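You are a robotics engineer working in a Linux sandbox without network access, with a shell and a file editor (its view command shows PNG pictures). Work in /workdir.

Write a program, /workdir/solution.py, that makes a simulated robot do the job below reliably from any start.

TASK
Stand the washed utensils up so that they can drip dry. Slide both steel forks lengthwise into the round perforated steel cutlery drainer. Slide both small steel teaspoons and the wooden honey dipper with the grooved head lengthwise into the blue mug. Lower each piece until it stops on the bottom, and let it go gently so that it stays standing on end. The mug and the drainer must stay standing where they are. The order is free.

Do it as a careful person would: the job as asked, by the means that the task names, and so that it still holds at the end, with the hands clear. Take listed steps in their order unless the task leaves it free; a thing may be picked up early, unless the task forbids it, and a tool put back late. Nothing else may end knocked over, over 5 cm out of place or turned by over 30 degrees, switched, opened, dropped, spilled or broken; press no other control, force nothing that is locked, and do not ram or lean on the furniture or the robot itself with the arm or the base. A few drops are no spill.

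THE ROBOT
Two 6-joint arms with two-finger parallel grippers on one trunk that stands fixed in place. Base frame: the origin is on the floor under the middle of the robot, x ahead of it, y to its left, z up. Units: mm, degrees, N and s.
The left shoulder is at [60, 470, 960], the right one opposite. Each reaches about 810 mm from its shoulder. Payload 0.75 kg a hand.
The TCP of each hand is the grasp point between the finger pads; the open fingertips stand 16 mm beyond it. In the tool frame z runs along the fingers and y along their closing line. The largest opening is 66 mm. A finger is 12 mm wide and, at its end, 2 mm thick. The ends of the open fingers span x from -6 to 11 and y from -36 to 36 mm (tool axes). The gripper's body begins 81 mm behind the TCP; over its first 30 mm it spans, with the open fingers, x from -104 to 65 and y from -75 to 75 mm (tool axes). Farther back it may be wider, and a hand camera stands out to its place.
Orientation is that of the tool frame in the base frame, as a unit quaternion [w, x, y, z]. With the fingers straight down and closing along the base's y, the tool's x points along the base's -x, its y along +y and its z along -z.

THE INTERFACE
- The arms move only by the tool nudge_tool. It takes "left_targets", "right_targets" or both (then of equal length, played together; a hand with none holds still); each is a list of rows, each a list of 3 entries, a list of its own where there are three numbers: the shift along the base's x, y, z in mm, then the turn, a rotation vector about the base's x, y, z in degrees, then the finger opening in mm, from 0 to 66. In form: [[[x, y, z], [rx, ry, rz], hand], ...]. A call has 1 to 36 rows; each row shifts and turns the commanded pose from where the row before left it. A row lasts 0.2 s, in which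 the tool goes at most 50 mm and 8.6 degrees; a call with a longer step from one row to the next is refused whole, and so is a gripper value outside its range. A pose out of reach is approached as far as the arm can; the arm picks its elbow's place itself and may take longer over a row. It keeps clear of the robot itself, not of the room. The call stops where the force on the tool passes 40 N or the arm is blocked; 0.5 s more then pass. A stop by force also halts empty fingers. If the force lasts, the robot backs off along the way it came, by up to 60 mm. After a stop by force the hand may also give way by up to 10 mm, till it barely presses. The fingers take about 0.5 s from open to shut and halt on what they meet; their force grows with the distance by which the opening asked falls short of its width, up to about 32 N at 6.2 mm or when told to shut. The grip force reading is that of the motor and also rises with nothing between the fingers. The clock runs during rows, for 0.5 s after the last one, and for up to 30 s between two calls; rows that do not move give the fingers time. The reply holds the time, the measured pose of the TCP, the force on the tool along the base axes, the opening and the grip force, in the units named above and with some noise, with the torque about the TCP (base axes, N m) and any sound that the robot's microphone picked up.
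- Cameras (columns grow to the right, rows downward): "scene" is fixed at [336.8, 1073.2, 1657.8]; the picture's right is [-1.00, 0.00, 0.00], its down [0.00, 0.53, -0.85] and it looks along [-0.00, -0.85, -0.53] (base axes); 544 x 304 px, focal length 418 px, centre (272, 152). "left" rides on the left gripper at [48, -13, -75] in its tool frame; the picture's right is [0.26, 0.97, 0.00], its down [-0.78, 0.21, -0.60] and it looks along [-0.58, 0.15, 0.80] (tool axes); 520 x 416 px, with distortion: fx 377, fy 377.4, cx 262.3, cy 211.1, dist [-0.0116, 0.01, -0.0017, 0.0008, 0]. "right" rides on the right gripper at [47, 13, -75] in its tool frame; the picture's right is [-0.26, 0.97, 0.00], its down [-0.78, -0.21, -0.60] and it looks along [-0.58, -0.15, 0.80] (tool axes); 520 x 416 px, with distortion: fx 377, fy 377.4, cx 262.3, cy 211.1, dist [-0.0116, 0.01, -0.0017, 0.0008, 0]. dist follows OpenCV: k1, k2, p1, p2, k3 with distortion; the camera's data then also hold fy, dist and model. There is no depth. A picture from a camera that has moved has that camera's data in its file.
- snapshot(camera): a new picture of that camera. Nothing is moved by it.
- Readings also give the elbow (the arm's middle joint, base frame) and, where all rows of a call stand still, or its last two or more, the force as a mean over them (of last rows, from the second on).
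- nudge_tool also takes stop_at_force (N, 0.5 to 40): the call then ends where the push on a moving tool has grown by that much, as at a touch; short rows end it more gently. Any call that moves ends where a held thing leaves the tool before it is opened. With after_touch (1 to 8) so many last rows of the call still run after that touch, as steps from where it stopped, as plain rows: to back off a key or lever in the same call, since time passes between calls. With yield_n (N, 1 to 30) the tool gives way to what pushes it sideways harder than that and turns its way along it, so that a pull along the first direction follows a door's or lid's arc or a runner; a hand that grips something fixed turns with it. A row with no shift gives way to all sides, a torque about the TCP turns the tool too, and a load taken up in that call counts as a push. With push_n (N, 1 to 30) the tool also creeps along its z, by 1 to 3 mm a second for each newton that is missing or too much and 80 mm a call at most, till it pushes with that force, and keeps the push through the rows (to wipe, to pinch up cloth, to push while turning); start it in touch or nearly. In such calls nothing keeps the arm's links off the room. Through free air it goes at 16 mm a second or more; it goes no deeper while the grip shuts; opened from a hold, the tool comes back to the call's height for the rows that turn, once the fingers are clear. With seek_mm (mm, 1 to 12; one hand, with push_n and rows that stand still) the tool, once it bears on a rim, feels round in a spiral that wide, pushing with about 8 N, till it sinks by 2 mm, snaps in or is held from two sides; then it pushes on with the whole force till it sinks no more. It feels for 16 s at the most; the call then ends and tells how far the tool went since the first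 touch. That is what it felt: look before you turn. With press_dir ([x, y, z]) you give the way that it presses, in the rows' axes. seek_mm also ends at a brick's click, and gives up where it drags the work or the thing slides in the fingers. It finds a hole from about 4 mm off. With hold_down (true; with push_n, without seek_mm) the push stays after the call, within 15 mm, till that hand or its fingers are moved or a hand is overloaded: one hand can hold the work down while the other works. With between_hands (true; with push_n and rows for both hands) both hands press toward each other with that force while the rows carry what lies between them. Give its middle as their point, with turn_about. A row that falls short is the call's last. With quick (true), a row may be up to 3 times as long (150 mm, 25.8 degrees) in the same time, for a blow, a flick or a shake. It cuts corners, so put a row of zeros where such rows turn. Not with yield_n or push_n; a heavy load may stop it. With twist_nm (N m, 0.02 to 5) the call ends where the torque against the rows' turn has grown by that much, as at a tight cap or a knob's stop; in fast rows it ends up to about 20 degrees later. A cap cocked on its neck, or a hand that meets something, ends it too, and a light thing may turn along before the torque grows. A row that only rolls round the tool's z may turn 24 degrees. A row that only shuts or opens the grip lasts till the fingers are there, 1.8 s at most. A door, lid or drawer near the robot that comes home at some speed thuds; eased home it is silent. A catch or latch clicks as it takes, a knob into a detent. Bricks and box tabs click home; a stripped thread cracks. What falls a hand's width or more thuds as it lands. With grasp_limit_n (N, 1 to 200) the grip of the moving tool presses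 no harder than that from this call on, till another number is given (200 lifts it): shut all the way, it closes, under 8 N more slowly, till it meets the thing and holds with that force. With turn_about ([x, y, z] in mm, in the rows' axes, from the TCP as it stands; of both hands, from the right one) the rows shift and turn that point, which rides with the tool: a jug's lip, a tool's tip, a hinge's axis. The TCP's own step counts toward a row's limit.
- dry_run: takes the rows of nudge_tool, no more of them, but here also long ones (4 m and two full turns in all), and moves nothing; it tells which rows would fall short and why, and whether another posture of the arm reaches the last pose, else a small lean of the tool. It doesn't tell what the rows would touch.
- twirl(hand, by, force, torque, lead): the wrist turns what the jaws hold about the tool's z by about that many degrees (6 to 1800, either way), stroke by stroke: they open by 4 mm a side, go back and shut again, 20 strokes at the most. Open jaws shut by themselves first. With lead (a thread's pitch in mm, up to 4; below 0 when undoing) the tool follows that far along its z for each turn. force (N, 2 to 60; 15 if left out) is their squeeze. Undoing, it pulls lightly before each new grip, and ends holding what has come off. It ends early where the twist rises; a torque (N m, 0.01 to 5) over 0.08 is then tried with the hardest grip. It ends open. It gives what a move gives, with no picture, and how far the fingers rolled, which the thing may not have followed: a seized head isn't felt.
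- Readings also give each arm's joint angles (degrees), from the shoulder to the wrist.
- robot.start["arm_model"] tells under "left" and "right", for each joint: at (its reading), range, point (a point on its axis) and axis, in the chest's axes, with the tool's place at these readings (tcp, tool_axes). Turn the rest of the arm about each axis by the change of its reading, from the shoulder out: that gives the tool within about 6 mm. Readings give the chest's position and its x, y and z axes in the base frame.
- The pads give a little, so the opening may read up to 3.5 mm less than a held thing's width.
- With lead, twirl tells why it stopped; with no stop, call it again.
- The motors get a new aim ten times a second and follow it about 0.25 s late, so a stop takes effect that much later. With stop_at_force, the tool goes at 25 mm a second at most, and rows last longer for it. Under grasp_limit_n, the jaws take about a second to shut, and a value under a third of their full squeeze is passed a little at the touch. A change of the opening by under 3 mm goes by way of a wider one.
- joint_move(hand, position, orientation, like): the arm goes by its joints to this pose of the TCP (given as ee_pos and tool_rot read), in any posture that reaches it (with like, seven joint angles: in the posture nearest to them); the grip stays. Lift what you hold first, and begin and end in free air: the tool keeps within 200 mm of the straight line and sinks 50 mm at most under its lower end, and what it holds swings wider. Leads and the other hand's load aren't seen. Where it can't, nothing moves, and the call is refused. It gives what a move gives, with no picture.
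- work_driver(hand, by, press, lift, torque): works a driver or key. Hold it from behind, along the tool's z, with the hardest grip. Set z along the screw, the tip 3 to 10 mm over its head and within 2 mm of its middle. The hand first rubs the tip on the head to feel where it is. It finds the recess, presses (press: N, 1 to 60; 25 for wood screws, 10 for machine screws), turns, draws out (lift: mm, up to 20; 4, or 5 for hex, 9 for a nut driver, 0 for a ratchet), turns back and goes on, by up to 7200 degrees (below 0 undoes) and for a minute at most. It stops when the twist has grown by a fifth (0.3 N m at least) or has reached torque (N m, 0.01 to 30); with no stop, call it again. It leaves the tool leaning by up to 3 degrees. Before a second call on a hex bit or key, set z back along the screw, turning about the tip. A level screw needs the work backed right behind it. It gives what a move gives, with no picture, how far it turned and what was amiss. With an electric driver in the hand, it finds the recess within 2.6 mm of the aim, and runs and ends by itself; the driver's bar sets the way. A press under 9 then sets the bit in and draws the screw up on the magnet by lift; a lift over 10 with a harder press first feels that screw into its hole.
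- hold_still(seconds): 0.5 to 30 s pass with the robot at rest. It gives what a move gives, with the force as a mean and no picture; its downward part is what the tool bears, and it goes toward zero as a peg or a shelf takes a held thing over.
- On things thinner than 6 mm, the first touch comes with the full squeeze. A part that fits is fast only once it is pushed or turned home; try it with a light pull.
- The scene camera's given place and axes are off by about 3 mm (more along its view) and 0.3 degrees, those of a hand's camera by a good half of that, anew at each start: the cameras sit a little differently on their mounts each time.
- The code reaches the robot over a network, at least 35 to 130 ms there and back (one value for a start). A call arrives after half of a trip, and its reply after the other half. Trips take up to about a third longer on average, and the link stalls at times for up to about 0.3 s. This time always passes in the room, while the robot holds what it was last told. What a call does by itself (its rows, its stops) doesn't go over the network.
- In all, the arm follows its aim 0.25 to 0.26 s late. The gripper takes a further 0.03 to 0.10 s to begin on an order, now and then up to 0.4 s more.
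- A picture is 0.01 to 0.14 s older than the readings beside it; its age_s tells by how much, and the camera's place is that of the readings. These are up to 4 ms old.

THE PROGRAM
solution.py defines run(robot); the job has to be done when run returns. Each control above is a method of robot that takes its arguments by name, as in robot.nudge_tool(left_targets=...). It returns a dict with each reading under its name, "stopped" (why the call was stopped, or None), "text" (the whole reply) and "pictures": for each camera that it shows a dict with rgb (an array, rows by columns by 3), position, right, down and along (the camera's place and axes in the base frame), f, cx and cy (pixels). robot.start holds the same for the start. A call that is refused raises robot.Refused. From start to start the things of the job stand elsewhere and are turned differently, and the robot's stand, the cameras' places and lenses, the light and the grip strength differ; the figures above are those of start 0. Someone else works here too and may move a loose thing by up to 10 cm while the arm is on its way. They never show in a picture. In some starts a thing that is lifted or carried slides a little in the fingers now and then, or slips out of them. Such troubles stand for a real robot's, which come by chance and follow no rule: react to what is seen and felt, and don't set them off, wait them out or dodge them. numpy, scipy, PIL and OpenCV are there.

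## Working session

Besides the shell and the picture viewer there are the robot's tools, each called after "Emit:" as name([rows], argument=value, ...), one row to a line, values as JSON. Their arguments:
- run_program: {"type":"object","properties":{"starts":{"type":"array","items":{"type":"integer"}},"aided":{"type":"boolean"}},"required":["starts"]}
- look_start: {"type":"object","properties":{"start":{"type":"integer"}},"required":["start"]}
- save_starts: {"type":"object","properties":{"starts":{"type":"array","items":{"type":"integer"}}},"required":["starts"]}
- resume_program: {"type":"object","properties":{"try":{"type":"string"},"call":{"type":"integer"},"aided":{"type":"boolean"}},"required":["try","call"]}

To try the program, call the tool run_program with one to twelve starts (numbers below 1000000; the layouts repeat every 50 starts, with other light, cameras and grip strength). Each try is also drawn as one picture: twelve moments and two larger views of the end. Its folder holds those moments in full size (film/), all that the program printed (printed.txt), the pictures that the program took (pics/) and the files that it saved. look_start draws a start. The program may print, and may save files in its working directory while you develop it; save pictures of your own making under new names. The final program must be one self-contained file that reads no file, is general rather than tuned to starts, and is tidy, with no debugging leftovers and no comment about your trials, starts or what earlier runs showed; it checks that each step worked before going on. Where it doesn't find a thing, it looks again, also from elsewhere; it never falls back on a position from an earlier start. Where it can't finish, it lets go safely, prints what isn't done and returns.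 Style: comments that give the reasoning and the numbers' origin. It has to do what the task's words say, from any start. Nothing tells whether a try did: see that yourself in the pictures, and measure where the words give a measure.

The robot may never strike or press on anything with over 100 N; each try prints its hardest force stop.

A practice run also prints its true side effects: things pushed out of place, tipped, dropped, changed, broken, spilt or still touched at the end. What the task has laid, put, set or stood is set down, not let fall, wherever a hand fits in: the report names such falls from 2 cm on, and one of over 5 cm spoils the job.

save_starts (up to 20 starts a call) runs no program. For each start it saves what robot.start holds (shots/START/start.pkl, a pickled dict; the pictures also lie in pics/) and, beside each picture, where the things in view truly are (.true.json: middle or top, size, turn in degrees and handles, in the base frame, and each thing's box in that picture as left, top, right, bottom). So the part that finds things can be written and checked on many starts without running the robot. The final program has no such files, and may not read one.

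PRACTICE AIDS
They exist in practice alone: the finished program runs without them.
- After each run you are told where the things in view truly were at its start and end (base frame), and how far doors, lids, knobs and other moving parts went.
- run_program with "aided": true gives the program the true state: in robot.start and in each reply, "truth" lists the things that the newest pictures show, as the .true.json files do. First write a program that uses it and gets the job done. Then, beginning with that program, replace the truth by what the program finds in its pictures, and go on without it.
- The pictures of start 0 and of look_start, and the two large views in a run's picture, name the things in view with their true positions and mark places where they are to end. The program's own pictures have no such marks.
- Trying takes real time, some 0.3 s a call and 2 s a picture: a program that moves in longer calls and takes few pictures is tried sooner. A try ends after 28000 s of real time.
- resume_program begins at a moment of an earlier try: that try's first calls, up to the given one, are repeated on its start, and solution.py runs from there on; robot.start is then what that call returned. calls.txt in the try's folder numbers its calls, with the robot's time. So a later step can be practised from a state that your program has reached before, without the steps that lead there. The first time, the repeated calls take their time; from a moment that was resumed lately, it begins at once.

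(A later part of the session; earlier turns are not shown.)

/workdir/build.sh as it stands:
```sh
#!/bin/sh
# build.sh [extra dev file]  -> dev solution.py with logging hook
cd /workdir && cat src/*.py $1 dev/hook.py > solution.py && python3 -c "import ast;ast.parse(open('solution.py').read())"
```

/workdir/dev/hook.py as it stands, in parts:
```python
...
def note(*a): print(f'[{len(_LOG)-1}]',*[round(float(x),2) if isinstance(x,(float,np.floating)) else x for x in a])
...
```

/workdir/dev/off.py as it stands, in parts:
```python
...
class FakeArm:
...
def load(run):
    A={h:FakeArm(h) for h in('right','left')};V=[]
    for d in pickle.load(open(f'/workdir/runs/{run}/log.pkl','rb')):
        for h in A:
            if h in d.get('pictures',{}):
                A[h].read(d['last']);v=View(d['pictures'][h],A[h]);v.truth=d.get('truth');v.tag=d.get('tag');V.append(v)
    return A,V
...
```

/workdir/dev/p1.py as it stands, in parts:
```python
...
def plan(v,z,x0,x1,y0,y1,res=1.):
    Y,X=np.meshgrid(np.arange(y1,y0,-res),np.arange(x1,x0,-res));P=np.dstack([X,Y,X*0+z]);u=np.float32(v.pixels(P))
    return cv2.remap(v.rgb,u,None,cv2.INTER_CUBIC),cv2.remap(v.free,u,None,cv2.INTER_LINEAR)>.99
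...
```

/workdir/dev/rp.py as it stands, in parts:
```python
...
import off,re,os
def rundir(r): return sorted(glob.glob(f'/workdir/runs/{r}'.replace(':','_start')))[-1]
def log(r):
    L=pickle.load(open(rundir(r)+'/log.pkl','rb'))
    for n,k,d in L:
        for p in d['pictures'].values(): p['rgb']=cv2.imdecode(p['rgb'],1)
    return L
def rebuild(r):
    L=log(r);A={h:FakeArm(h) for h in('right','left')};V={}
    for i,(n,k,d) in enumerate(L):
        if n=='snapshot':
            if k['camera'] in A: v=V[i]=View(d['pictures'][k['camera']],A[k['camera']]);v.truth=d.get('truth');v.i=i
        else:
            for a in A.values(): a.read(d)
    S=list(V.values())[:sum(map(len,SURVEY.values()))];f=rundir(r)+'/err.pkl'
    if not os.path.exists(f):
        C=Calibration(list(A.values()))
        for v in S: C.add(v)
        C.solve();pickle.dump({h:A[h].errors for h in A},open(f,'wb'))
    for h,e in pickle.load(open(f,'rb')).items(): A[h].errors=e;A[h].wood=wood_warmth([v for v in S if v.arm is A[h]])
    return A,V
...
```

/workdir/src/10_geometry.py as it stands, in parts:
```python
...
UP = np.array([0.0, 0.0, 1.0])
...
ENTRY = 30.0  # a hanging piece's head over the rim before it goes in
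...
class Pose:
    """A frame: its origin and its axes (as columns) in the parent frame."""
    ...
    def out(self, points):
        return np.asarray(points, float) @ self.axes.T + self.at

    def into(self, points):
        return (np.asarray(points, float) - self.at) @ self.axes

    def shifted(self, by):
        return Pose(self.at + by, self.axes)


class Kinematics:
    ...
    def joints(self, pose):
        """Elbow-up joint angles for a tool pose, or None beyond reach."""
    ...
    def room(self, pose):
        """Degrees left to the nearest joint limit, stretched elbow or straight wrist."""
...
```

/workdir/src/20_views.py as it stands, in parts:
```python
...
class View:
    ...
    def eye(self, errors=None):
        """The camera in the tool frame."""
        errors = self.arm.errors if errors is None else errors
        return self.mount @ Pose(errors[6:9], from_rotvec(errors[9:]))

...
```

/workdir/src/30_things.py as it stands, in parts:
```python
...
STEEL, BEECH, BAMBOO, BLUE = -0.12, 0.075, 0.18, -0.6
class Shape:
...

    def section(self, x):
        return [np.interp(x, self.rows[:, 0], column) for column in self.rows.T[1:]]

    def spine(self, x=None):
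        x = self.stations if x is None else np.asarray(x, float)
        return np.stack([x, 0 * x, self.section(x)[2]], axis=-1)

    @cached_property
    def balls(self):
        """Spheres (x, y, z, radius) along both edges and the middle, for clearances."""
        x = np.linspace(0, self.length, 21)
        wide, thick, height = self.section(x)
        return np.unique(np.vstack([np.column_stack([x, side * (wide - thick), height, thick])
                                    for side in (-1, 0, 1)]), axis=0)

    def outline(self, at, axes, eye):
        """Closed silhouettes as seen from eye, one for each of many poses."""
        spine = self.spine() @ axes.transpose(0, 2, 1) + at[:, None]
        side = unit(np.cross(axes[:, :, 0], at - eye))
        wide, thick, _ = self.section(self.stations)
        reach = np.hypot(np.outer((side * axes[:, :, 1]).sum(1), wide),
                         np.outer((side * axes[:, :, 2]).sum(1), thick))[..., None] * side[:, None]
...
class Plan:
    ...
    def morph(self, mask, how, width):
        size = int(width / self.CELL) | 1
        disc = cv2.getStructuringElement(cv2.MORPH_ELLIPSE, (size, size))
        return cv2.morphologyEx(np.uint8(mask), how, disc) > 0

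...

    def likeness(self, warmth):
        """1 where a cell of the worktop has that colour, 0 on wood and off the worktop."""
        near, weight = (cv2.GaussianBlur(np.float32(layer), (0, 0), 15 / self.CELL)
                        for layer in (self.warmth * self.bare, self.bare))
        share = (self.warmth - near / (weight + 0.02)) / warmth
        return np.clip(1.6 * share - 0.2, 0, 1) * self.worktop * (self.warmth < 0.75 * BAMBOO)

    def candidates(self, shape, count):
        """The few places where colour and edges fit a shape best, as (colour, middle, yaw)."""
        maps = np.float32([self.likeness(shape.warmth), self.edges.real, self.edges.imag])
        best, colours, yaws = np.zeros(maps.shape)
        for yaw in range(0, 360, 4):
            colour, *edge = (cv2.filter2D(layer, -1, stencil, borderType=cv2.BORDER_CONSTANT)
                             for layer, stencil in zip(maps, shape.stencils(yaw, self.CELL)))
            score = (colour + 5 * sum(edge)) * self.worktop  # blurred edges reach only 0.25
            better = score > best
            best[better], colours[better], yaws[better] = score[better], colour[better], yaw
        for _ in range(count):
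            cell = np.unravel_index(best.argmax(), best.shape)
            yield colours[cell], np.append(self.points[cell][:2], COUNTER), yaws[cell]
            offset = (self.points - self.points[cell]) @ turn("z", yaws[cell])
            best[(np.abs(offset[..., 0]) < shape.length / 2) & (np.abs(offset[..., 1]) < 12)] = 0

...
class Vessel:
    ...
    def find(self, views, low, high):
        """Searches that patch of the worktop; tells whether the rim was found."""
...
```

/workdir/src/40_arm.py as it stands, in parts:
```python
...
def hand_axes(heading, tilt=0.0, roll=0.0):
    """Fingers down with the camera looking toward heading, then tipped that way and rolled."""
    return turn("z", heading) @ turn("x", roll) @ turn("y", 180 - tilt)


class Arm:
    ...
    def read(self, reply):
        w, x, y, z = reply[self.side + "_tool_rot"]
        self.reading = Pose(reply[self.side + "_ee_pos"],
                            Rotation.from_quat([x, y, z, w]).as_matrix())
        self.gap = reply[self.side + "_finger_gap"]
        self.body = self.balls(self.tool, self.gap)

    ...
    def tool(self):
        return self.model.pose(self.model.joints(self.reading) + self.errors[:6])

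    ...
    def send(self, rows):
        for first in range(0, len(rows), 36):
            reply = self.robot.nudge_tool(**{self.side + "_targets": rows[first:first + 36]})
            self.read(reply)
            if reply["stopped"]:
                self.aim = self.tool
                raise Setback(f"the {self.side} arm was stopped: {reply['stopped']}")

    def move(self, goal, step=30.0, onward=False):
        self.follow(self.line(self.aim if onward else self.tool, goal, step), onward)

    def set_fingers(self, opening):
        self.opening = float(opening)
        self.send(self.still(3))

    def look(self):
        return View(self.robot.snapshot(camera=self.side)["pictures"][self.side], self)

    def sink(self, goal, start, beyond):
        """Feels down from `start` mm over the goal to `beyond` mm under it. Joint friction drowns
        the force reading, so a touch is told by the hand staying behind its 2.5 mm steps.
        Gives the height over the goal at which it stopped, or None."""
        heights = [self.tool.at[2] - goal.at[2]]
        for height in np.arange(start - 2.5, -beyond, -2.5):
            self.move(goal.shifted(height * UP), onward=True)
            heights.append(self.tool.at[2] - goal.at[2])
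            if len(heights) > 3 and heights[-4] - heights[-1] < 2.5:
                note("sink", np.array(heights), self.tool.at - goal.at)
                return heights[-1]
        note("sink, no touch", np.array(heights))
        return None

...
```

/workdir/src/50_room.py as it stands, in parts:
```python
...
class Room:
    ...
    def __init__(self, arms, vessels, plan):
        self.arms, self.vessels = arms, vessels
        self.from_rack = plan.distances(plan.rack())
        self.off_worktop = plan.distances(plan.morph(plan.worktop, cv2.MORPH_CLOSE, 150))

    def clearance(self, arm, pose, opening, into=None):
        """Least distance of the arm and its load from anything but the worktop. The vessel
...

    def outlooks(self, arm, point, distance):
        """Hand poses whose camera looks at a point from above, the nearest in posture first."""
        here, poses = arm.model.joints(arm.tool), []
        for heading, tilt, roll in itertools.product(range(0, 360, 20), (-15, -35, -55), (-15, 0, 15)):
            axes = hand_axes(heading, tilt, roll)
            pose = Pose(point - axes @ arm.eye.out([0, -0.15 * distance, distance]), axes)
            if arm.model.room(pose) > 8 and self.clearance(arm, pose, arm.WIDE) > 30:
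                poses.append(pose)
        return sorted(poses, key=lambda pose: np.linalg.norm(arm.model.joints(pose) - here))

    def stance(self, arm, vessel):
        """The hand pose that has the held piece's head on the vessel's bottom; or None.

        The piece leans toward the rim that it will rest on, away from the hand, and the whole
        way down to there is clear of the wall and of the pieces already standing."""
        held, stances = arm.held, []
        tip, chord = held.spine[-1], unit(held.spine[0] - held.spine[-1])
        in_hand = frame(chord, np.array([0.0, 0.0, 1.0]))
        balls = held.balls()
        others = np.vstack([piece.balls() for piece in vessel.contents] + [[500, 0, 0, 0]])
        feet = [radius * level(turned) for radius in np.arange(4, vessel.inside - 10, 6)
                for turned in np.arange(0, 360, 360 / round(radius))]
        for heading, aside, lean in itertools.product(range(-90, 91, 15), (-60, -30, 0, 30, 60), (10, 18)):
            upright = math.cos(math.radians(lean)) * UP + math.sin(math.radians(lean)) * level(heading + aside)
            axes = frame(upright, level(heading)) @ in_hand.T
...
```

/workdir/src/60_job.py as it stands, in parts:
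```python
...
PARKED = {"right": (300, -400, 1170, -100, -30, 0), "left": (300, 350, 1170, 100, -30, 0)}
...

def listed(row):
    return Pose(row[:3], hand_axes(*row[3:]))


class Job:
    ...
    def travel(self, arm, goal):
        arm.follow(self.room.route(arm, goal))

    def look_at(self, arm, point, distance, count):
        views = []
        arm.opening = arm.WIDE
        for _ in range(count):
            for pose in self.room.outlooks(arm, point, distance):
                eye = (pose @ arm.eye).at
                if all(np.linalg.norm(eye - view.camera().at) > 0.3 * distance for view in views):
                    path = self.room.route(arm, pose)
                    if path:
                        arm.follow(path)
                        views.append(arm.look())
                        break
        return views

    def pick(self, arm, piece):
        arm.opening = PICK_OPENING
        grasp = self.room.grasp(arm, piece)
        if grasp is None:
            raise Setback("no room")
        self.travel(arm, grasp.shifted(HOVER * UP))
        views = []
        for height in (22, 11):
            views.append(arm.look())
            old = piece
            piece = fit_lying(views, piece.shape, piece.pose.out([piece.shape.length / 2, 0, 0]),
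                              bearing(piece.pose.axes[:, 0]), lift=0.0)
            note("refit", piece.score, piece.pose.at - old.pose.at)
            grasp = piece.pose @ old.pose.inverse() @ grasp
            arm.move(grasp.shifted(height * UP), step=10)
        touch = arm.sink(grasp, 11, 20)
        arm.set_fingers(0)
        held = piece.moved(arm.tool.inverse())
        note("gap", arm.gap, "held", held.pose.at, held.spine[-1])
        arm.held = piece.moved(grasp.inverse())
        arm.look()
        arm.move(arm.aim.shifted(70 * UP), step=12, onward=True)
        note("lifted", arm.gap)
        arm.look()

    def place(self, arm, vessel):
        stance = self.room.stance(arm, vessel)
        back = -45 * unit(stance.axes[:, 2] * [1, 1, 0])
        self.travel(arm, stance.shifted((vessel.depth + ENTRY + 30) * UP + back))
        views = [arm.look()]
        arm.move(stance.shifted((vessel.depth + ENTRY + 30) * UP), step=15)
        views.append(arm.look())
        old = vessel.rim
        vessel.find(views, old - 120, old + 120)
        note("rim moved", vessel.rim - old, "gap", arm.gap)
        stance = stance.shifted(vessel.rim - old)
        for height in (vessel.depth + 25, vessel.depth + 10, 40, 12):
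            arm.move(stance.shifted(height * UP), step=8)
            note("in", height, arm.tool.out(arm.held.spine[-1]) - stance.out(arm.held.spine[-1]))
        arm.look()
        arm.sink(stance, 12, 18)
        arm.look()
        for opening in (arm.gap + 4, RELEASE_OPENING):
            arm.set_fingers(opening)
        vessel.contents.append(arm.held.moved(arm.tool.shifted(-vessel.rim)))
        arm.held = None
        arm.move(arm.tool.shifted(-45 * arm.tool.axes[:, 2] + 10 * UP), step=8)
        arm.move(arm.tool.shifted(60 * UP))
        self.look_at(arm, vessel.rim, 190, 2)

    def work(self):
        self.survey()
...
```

View /workdir/v/b.png

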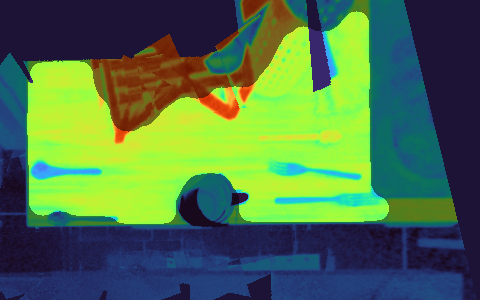

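```bash
cd /workdir && python3 - <<'E'
p='src/30_things.py';s=open(p).read()
a=s.index('    @cached_property\n    def worktop');b=s.index('    def candidates')
s=s[:a]+'''    @cached_property
    def worktop(self):
        """Bare wood and what lies on it or over its edge, but no broad patch (sink, floor)."""
        broad = self.morph(self.warmth < 0.4 * STEEL, cv2.MORPH_OPEN, 50)
        return self.morph(self.bare, cv2.MORPH_DILATE, 60) & ~self.morph(broad, cv2.MORPH_DILATE, 6)

'''+s[s.index('    def likeness'):b]+s[b:]
open(p,'w').write(s)
p='src/40_arm.py';s=open(p).read()
s=s.replace('''            if len(heights) > 3 and heights[-4] - heights[-1] < 2.5:
                note("sink", np.array(heights), self.tool.at - goal.at)
''','''            lag = heights[-1] - heights[0] + start - height
            if len(heights) > 2 and heights[-3] - heights[-1] < 1.2 and lag > 4:
                note("sink", np.array(heights), self.tool.at - goal.at)
                # Taking the lag back ends the pressing; friction keeps the hand where it is.
                self.send([[[0, 0, float(lag)], [0, 0, 0], self.opening]])
''')
open(p,'w').write(s)
p='src/50_room.py';s=open(p).read()
s=s.replace("plan.morph(plan.worktop, cv2.MORPH_CLOSE, 150)","plan.morph(plan.bare, cv2.MORPH_CLOSE, 150)")
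a=s.index('    def outlooks');b=s.index('    def stance')
s=s[:a]+'''    def outlooks(self, arm, point, distance, tilts):
        """Hand poses whose camera has a free sight of a point, the nearest in posture first."""
        here, poses = arm.model.joints(arm.tool), []
        other = next(other for other in self.arms if other is not arm).body
        for heading, tilt, roll in itertools.product(range(0, 360, 15), tilts, (-15, 0, 15)):
            axes = hand_axes(heading, tilt, roll)
            # The point goes a little above the picture's middle, where the fingers hide least.
            pose = Pose(point - axes @ arm.eye.out([0, -0.15 * distance, distance]), axes)
            if arm.model.room(pose) > 8 and self.clearance(arm, pose, arm.WIDE) > 30:
                sight = np.linspace(point, (pose @ arm.eye).at, 12)[3:]
                if (self.from_rack(sight).min() > 25
                        and (cdist(sight, other[:, :3]) - other[:, 3]).min() > 30):
                    poses.append(pose)
        return sorted(poses, key=lambda pose: np.linalg.norm(arm.model.joints(pose) - here))

'''+s[b:]
open(p,'w').write(s)
p='src/60_job.py';s=open(p).read()
s=s.replace("def look_at(self, arm, point, distance, count):","def look_at(self, arm, point, distance, count, tilts=FROM_ABOVE):").replace("outlooks(arm, point, distance)","outlooks(arm, point, distance, tilts)")
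s=s.replace("\n\ndef listed",'''# Tilts of the hand for a look straight down and for one at about 45 degrees; the camera's axis
# is 36 degrees off the fingers.
FROM_ABOVE, FROM_ASIDE = (-20, -35, -50), (-80, -70, 0, 10)


def listed''')
s=s.replace("arm.move(arm.aim.shifted(70 * UP), step=12, onward=True)","arm.move(arm.tool.shifted(60 * UP), step=12)")
a=s.index("        back = -45");b=s.index("        for height in (vessel.depth + 25")
s=s[:a]+'''        self.travel(arm, stance.shifted((vessel.depth + ENTRY + 30) * UP))
        arm.move(stance.shifted((vessel.depth + ENTRY + 10) * UP), step=10)
        other = self.left if arm is self.right else self.right
        views = self.look_at(other, vessel.rim + 40 * UP, 290, 2, FROM_ASIDE)
        arm.look()
        old = vessel.rim
        vessel.find(views, old - 120, old + 120)
        note("rim moved", vessel.rim - old, "gap", arm.gap)
        if np.linalg.norm(vessel.rim - old) < 15:
            vessel.rim = old
        stance = stance.shifted(vessel.rim - old)
'''+s[b:]
s=s.replace('''            note("in", height, arm.tool.out(arm.held.spine[-1]) - stance.out(arm.held.spine[-1]))
        arm.look()
        arm.sink(stance, 12, 18)
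        arm.look()
''','''        arm.sink(stance, 12, 18)
        arm.look()
        other.look()
''').replace('''        self.look_at(arm, vessel.rim, 190, 2)
''','''        other.look()
        self.travel(other, listed(PARKED[other.side]))
        views = self.look_at(arm, vessel.rim, 200, 3)
        vessel.find(views, vessel.rim - 120, vessel.rim + 120)
''')
s=s.replace('''                arm.held = None
            if shape''','''                arm.held = None
                arm.set_fingers(30)
                arm.move(arm.tool.shifted(50 * UP))
                other = self.left if arm is self.right else self.right
                self.travel(other, listed(PARKED[other.side]))
            if shape''')
open(p,'w').write(s)
E
./build.sh
```

```text
(no output)
```

Emit:
run_program(starts=[0,1], aided=true)

```text
start 0: the program crashed; ended at 86 s after 58 calls; force stops 0; side effects: fork is still touched; picture: runs/011_start0/film.png
truly, at the start (base frame, mm): fork middle [345.0, -230.0, 911.0], turned -90.0 degrees; fork middle [402.0, -210.0, 911.0], turned 83.0 degrees; teaspoon middle [312.0, 252.0, 907.0], turned 90.0 degrees; mug top [334.0, 21.0, 907.0], turned -85.0 degrees; small spoon middle [409.0, 284.0, 902.0], turned 0.0 degrees; honey dipper middle [469.0, -178.0, 909.0], turned 0.0 degrees; mug middle [336.0, 3.0, 947.0], turned -85.0 degrees; black plate middle [519.0, 71.0, 1168.0], turned -80.0 degrees; drinking glass middle [555.0, -3.0, 1034.0], turned -89.0 degrees; drinking glass middle [591.0, 163.0, 1034.0], turned -10.0 degrees; deep bowl middle [620.0, 88.0, 1158.0], turned -77.0 degrees; drinking glass middle [623.0, 9.0, 1034.0], turned -69.0 degrees; cutlery drainer middle [610.0, -129.0, 967.0],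 turned -72.0 degrees; bamboo dish rack middle [651.0, 94.0, 1021.0], turned -80.0 degrees; drinking glass middle [692.0, 22.0, 1034.0], turned -51.0 degrees; dish cloth middle [617.0, -264.0, 910.0], its own corners [[516.0, -220.0, 903.0], [524.0, -317.0, 912.0], [714.0, -280.0, 919.0], [712.0, -234.0, 903.0]], 39% lying open
truly, at the end (base frame, mm): fork middle [589.0, -98.0, 1165.0], turned -73.0 degrees; fork middle [402.0, -210.0, 911.0], turned 83.0 degrees; teaspoon middle [312.0, 252.0, 907.0], turned 90.0 degrees; mug top [334.0, 21.0, 907.0], turned -85.0 degrees; small spoon middle [409.0, 284.0, 902.0], turned 0.0 degrees; honey dipper middle [469.0, -178.0, 909.0], turned 0.0 degrees; black plate middle [519.0, 71.0, 1168.0], turned -80.0 degrees; deep bowl middle [620.0, 88.0, 1158.0], turned -77.0 degrees; flowered plate middle [667.0, 97.0, 1183.0], turned -77.0 degrees; drinking glass middle [555.0, -3.0, 1034.0], turned -89.0 degrees; drinking glass middle [623.0, 9.0, 1034.0], turned -69.0 degrees; grey-rimmed plate middle [695.0, 106.0, 1158.0], turned -78.0 degrees; drinking glass middle [692.0, 22.0, 1034.0], turned -51.0 degrees; dinner plate middle [765.0, 114.0, 1193.0], turned -80.0 degrees; cutlery drainer middle [610.0, -129.0, 967.0], turned -72.0 degrees; bamboo dish rack middle [651.0, 94.0, 1021.0], turned -80.0 degrees
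truly, parts that move: tap spout turns from -15 (shut) to 50 (open) degrees: 0 at the start, 0 to 0 on the way, 0 at the end
[39] calibration 0.5 [ 1.4  0.   0.1 -2.8 -1.8  1.1 -0.2 -0.3  1.7  0.3  0.   0. ] [-1.5  0.3 -0.7  3.   1.7  0.3  0.7  2.3  1.8  0.2 -0.2 -0.2]
[39] rim mug [336.5  20.6 995.9] [0.57, 0.29, 0.21]
[39] rim drainer [ 613.5 -125.2 1034. ] [0.6, 0.16, 0.0]
[39] ===== fork [ 348.  -231.6  907.3]
[39] grasp fork 20 0 0 28.78
[41] refit 0.45 [0.1 0.1 0. ]
[43] refit 0.49 [-0.1  0.2  0. ]
[50] sink [10.7  8.3  6.6  2.9  1.2  0.5  0.5] [ 0.9 -0.8  0.5]
[52] gap 10.6 held [20.9 -0.  16.6] [-174.     0.5   -4.7]
[54] lifted 10.6
[55] stance 60 30 10 [-25.2  12.1   0. ] 5.75 507.9 16.21 23.2
Traceback (most recent call last):
  File "solution.py", line 1054, in run
    try: _run(_Rec(robot))
         ~~~~^^^^^^^^^^^^^
  File "solution.py", line 1036, in run
    Job(robot).work()
    ~~~~~~~~~~~~~~~^^
  File "solution.py", line 1022, in work
    self.place(arm, vessel)
    ~~~~~~~~~~^^^^^^^^^^^^^
  File "solution.py", line 992, in place
    vessel.find(views, old - 120, old + 120)
    ~~~~~~~~~~~^^^^^^^^^^^^^^^^^^^^^^^^^^^^^
  File "solution.py", line 569, in find
    guess = grid[scores.argmax()]
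                 ^^^^^^^^^^^^^
AttributeError: 'float' object has no attribute 'argmax'

start 1: the program crashed; ended at 87 s after 58 calls; force stops 0; side effects: fork is still touched; picture: runs/011_start1/film.png
truly, at the start (base frame, mm): fork middle [345.0, -280.0, 911.0], turned -90.0 degrees; fork middle [405.0, -280.0, 911.0], turned -90.0 degrees; teaspoon middle [328.0, 158.0, 907.0], turned -74.0 degrees; small spoon middle [409.0, 234.0, 902.0], turned 0.0 degrees; honey dipper middle [469.0, -228.0, 909.0], turned 0.0 degrees; mug middle [350.0, -25.0, 947.0], turned 90.0 degrees; black plate middle [519.0, 21.0, 1168.0], turned -80.0 degrees; drinking glass middle [555.0, -53.0, 1034.0], turned -89.0 degrees; drinking glass middle [591.0, 113.0, 1034.0], turned -10.0 degrees; deep bowl middle [620.0, 38.0, 1158.0], turned -77.0 degrees; drinking glass middle [623.0, -41.0, 1034.0], turned -69.0 degrees; bamboo dish rack middle [651.0, 44.0, 1021.0], turned -80.0 degrees; cutlery drainer middle [610.0, -179.0, 967.0], turned -72.0 degrees; flowered plate middle [667.0, 47.0, 1183.0], turned -77.0 degrees; grey-rimmed plate middle [695.0, 56.0, 1158.0], turned -78.0 degrees; dish cloth middle [617.0, -314.0, 910.0], its own corners [[516.0, -270.0, 903.0], [524.0, -368.0, 912.0], [714.0, -330.0, 919.0], [712.0, -284.0, 903.0]], 39% lying open
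truly, at the end (base frame, mm): fork middle [651.0, -186.0, 1161.0], turned -176.0 degrees; fork middle [405.0, -280.0, 911.0], turned -90.0 degrees; teaspoon middle [328.0, 158.0, 907.0], turned -74.0 degrees; mug top [350.0, -43.0, 907.0], turned 90.0 degrees; small spoon middle [409.0, 234.0, 902.0], turned 0.0 degrees; honey dipper middle [469.0, -228.0, 909.0], turned 0.0 degrees; lid middle [806.0, -270.0, 1109.0], turned -30.0 degrees; nylon fork middle [699.0, -164.0, 998.0], turned -21.0 degrees; flowered plate middle [667.0, 47.0, 1183.0], turned -77.0 degrees; deep bowl middle [620.0, 38.0, 1158.0], turned -77.0 degrees; drinking glass middle [623.0, -41.0, 1034.0], turned -69.0 degrees; drinking glass middle [692.0, -29.0, 1034.0], turned -51.0 degrees; black plate middle [519.0, 21.0, 1168.0], turned -80.0 degrees; drinking glass middle [555.0, -53.0, 1034.0], turned -89.0 degrees; grey-rimmed plate middle [695.0, 56.0, 1158.0], turned -78.0 degrees; dinner plate middle [765.0, 63.0, 1193.0], turned -80.0 degrees
[39] calibration 0.5 [ 1.2  0.1  0.2 -2.4 -0.8 -1.6  0.6 -1.  -0.2 -0.   0.1  0. ] [-1.8 -0.1 -0.2  4.7  0.5 -2.9 -1.2  0.2  0.8  0.2 -0.3 -0.2]
[39] rim mug [349.2 -45.8 996.7] [0.56, 0.1, 0.26]
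[39] rim drainer [ 611.  -176.7 1031.5] [0.57, 0.22, 0.0]
[39] ===== fork [ 345.  -281.4  907. ]
[39] grasp fork 20 0 0 48.94
[41] refit 0.42 [-0.2 -1.   0. ]
[43] refit 0.46 [0. 0. 0.]
[50] sink [11.4  8.5  5.6  3.4  0.9  0.8  0.9] [0.1 1.6 0.9]
[52] gap 10.5 held [17.9  2.2 16.7] [-177.1   -1.8   -3.2]
[54] lifted 10.5
[55] stance 60 -30 10 [ 21.9 -17.5   0. ] 6.76 447.89 16.21 23.57
Traceback (most recent call last):
  File "solution.py", line 1054, in run
    try: _run(_Rec(robot))
         ~~~~^^^^^^^^^^^^^
  File "solution.py", line 1036, in run
    Job(robot).work()
    ~~~~~~~~~~~~~~~^^
  File "solution.py", line 1022, in work
    self.place(arm, vessel)
    ~~~~~~~~~~^^^^^^^^^^^^^
  File "solution.py", line 992, in place
    vessel.find(views, old - 120, old + 120)
    ~~~~~~~~~~~^^^^^^^^^^^^^^^^^^^^^^^^^^^^^
  File "solution.py", line 569, in find
    guess = grid[scores.argmax()]
                 ^^^^^^^^^^^^^
AttributeError: 'float' object has no attribute 'argmax'
```

```bash
cd /workdir && python3 - <<'E'
p='src/60_job.py';s=open(p).read()
a=s.index("        self.travel(arm, stance.shifted((vessel");b=s.index("        old = vessel.rim")
s=s[:a]+'''        ready = stance.shifted((vessel.depth + ENTRY + 20) * UP)
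        self.travel(arm, self.room.peek(arm, vessel, ready))
        views = [arm.look()]
'''+s[b:]
s=s.replace('''        if np.linalg.norm(vessel.rim - old) < 15:
            vessel.rim = old
        stance = stance.shifted(vessel.rim - old)
''','''        stance = stance.shifted(vessel.rim - old)
        self.travel(arm, ready.shifted(vessel.rim - old))
        arm.look()
''').replace("        other.look()\n","").replace("        self.travel(other, listed(PARKED[other.side]))\n        views","        views")
s=s.replace('''                other = self.left if arm is self.right else self.right
                self.travel(other, listed(PARKED[other.side]))
''','')
s=s.replace(", tilts=FROM_ABOVE","").replace("distance, tilts)","distance)")
a=s.index("# Tilts of the hand");b=s.index("\n\ndef listed");s=s[:a]+s[b:]
open(p,'w').write(s)
p='src/50_room.py';s=open(p).read()
a=s.index('    def outlooks');b=s.index('    def stance')
s=s[:a]+'''    def outlooks(self, arm, point, distance):
        """Hand poses whose camera looks down at a point, the nearest in posture first."""
        here, poses = arm.model.joints(arm.tool), []
        # The camera's axis is 36 degrees off the fingers, so these tilts look about straight down.
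        for heading, tilt, roll in itertools.product(range(0, 360, 20), (-20, -35, -50), (-15, 0, 15)):
            axes = hand_axes(heading, tilt, roll)
            pose = Pose(point - axes @ arm.eye.out([0, 0, distance]), axes)
            if arm.model.room(pose) > 8 and self.clearance(arm, pose, arm.WIDE) > 30:
                poses.append(pose)
        return sorted(poses, key=lambda pose: np.linalg.norm(arm.model.joints(pose) - here))

    def peek(self, arm, vessel, ready):
        """A pose near `ready` from which a loaded hand sees the rim. Shut fingers leave only the
        picture's top third free, so the rim is put 0.4 focal lengths above the middle."""
        there, poses = arm.model.joints(ready), []
        distance = 120 + 3.2 * vessel.radius
        for heading, tilt in itertools.product(range(0, 360, 15), (-30, -40, -50, -60)):
            axes = hand_axes(heading, tilt)
            pose = Pose(vessel.rim - axes @ arm.eye.out([0, -0.4 * distance, distance]), axes)
            if arm.model.room(pose) > 6 and self.clearance(arm, pose, arm.gap) > 20:
                poses.append(pose)
        return min(poses, key=lambda pose: np.linalg.norm(arm.model.joints(pose) - there))

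'''+s[b:]
open(p,'w').write(s)
E
./build.sh
cat > dev/ev.py <<'E'
"events seen in the truth of aided runs: things that jump, and in-hand changes"
from rp import *
N=('fork','teaspoon','small spoon','honey dipper','mug','cutlery drainer')
for r in sorted(glob.glob('/workdir/runs/'+sys.argv[1].replace(':','_start')+'*' * (':' not in sys.argv[1]))):
    L=pickle.load(open(r+'/log.pkl','rb'));print(r[14:]);A={h:FakeArm(h) for h in('right','left')};K={};rel=None
    for i,(n,k,d) in enumerate(L):
        if n!='snapshot':
            for a in A.values(): a.read(d)
            t=d['t']
            if d.get('stopped'): print('  ',i,t,d['stopped'][:110])
        H=[a for a in A.values() if a.gap<13]
        if not H: rel=None
        for u in d.get('truth') or []:
            if 'centre' not in u: continue
            c=np.array(u['centre']);kn=K.setdefault(u['name'],[]);dist=min([np.linalg.norm(c-x) for x in kn]+[999])
            if dist>1.8:
                if H and u['name'] in N[:4] and np.linalg.norm(c-H[0].reading.at)<110:
                    p=H[0].reading.into(c)
                    if rel is None: rel=p
                    if np.linalg.norm(p-rel)>2.2: print('  ',i,t,'in hand',u['name'],rel,'->',p,'gap',H[0].gap);rel=p
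                elif len(kn)>=(2 if u['name']=='fork' else 1) and (u['name'] in N[4:] or u['name'] in N and c[2]<950): print('  ',i,t,'MOVED',u['name'],round(dist),c,u['yaw'],u['tilt'],'hands',[round(np.linalg.norm(a.reading.at-c)) for a in A.values()])
                kn.append(c)
E
```

```text
(no output)
```

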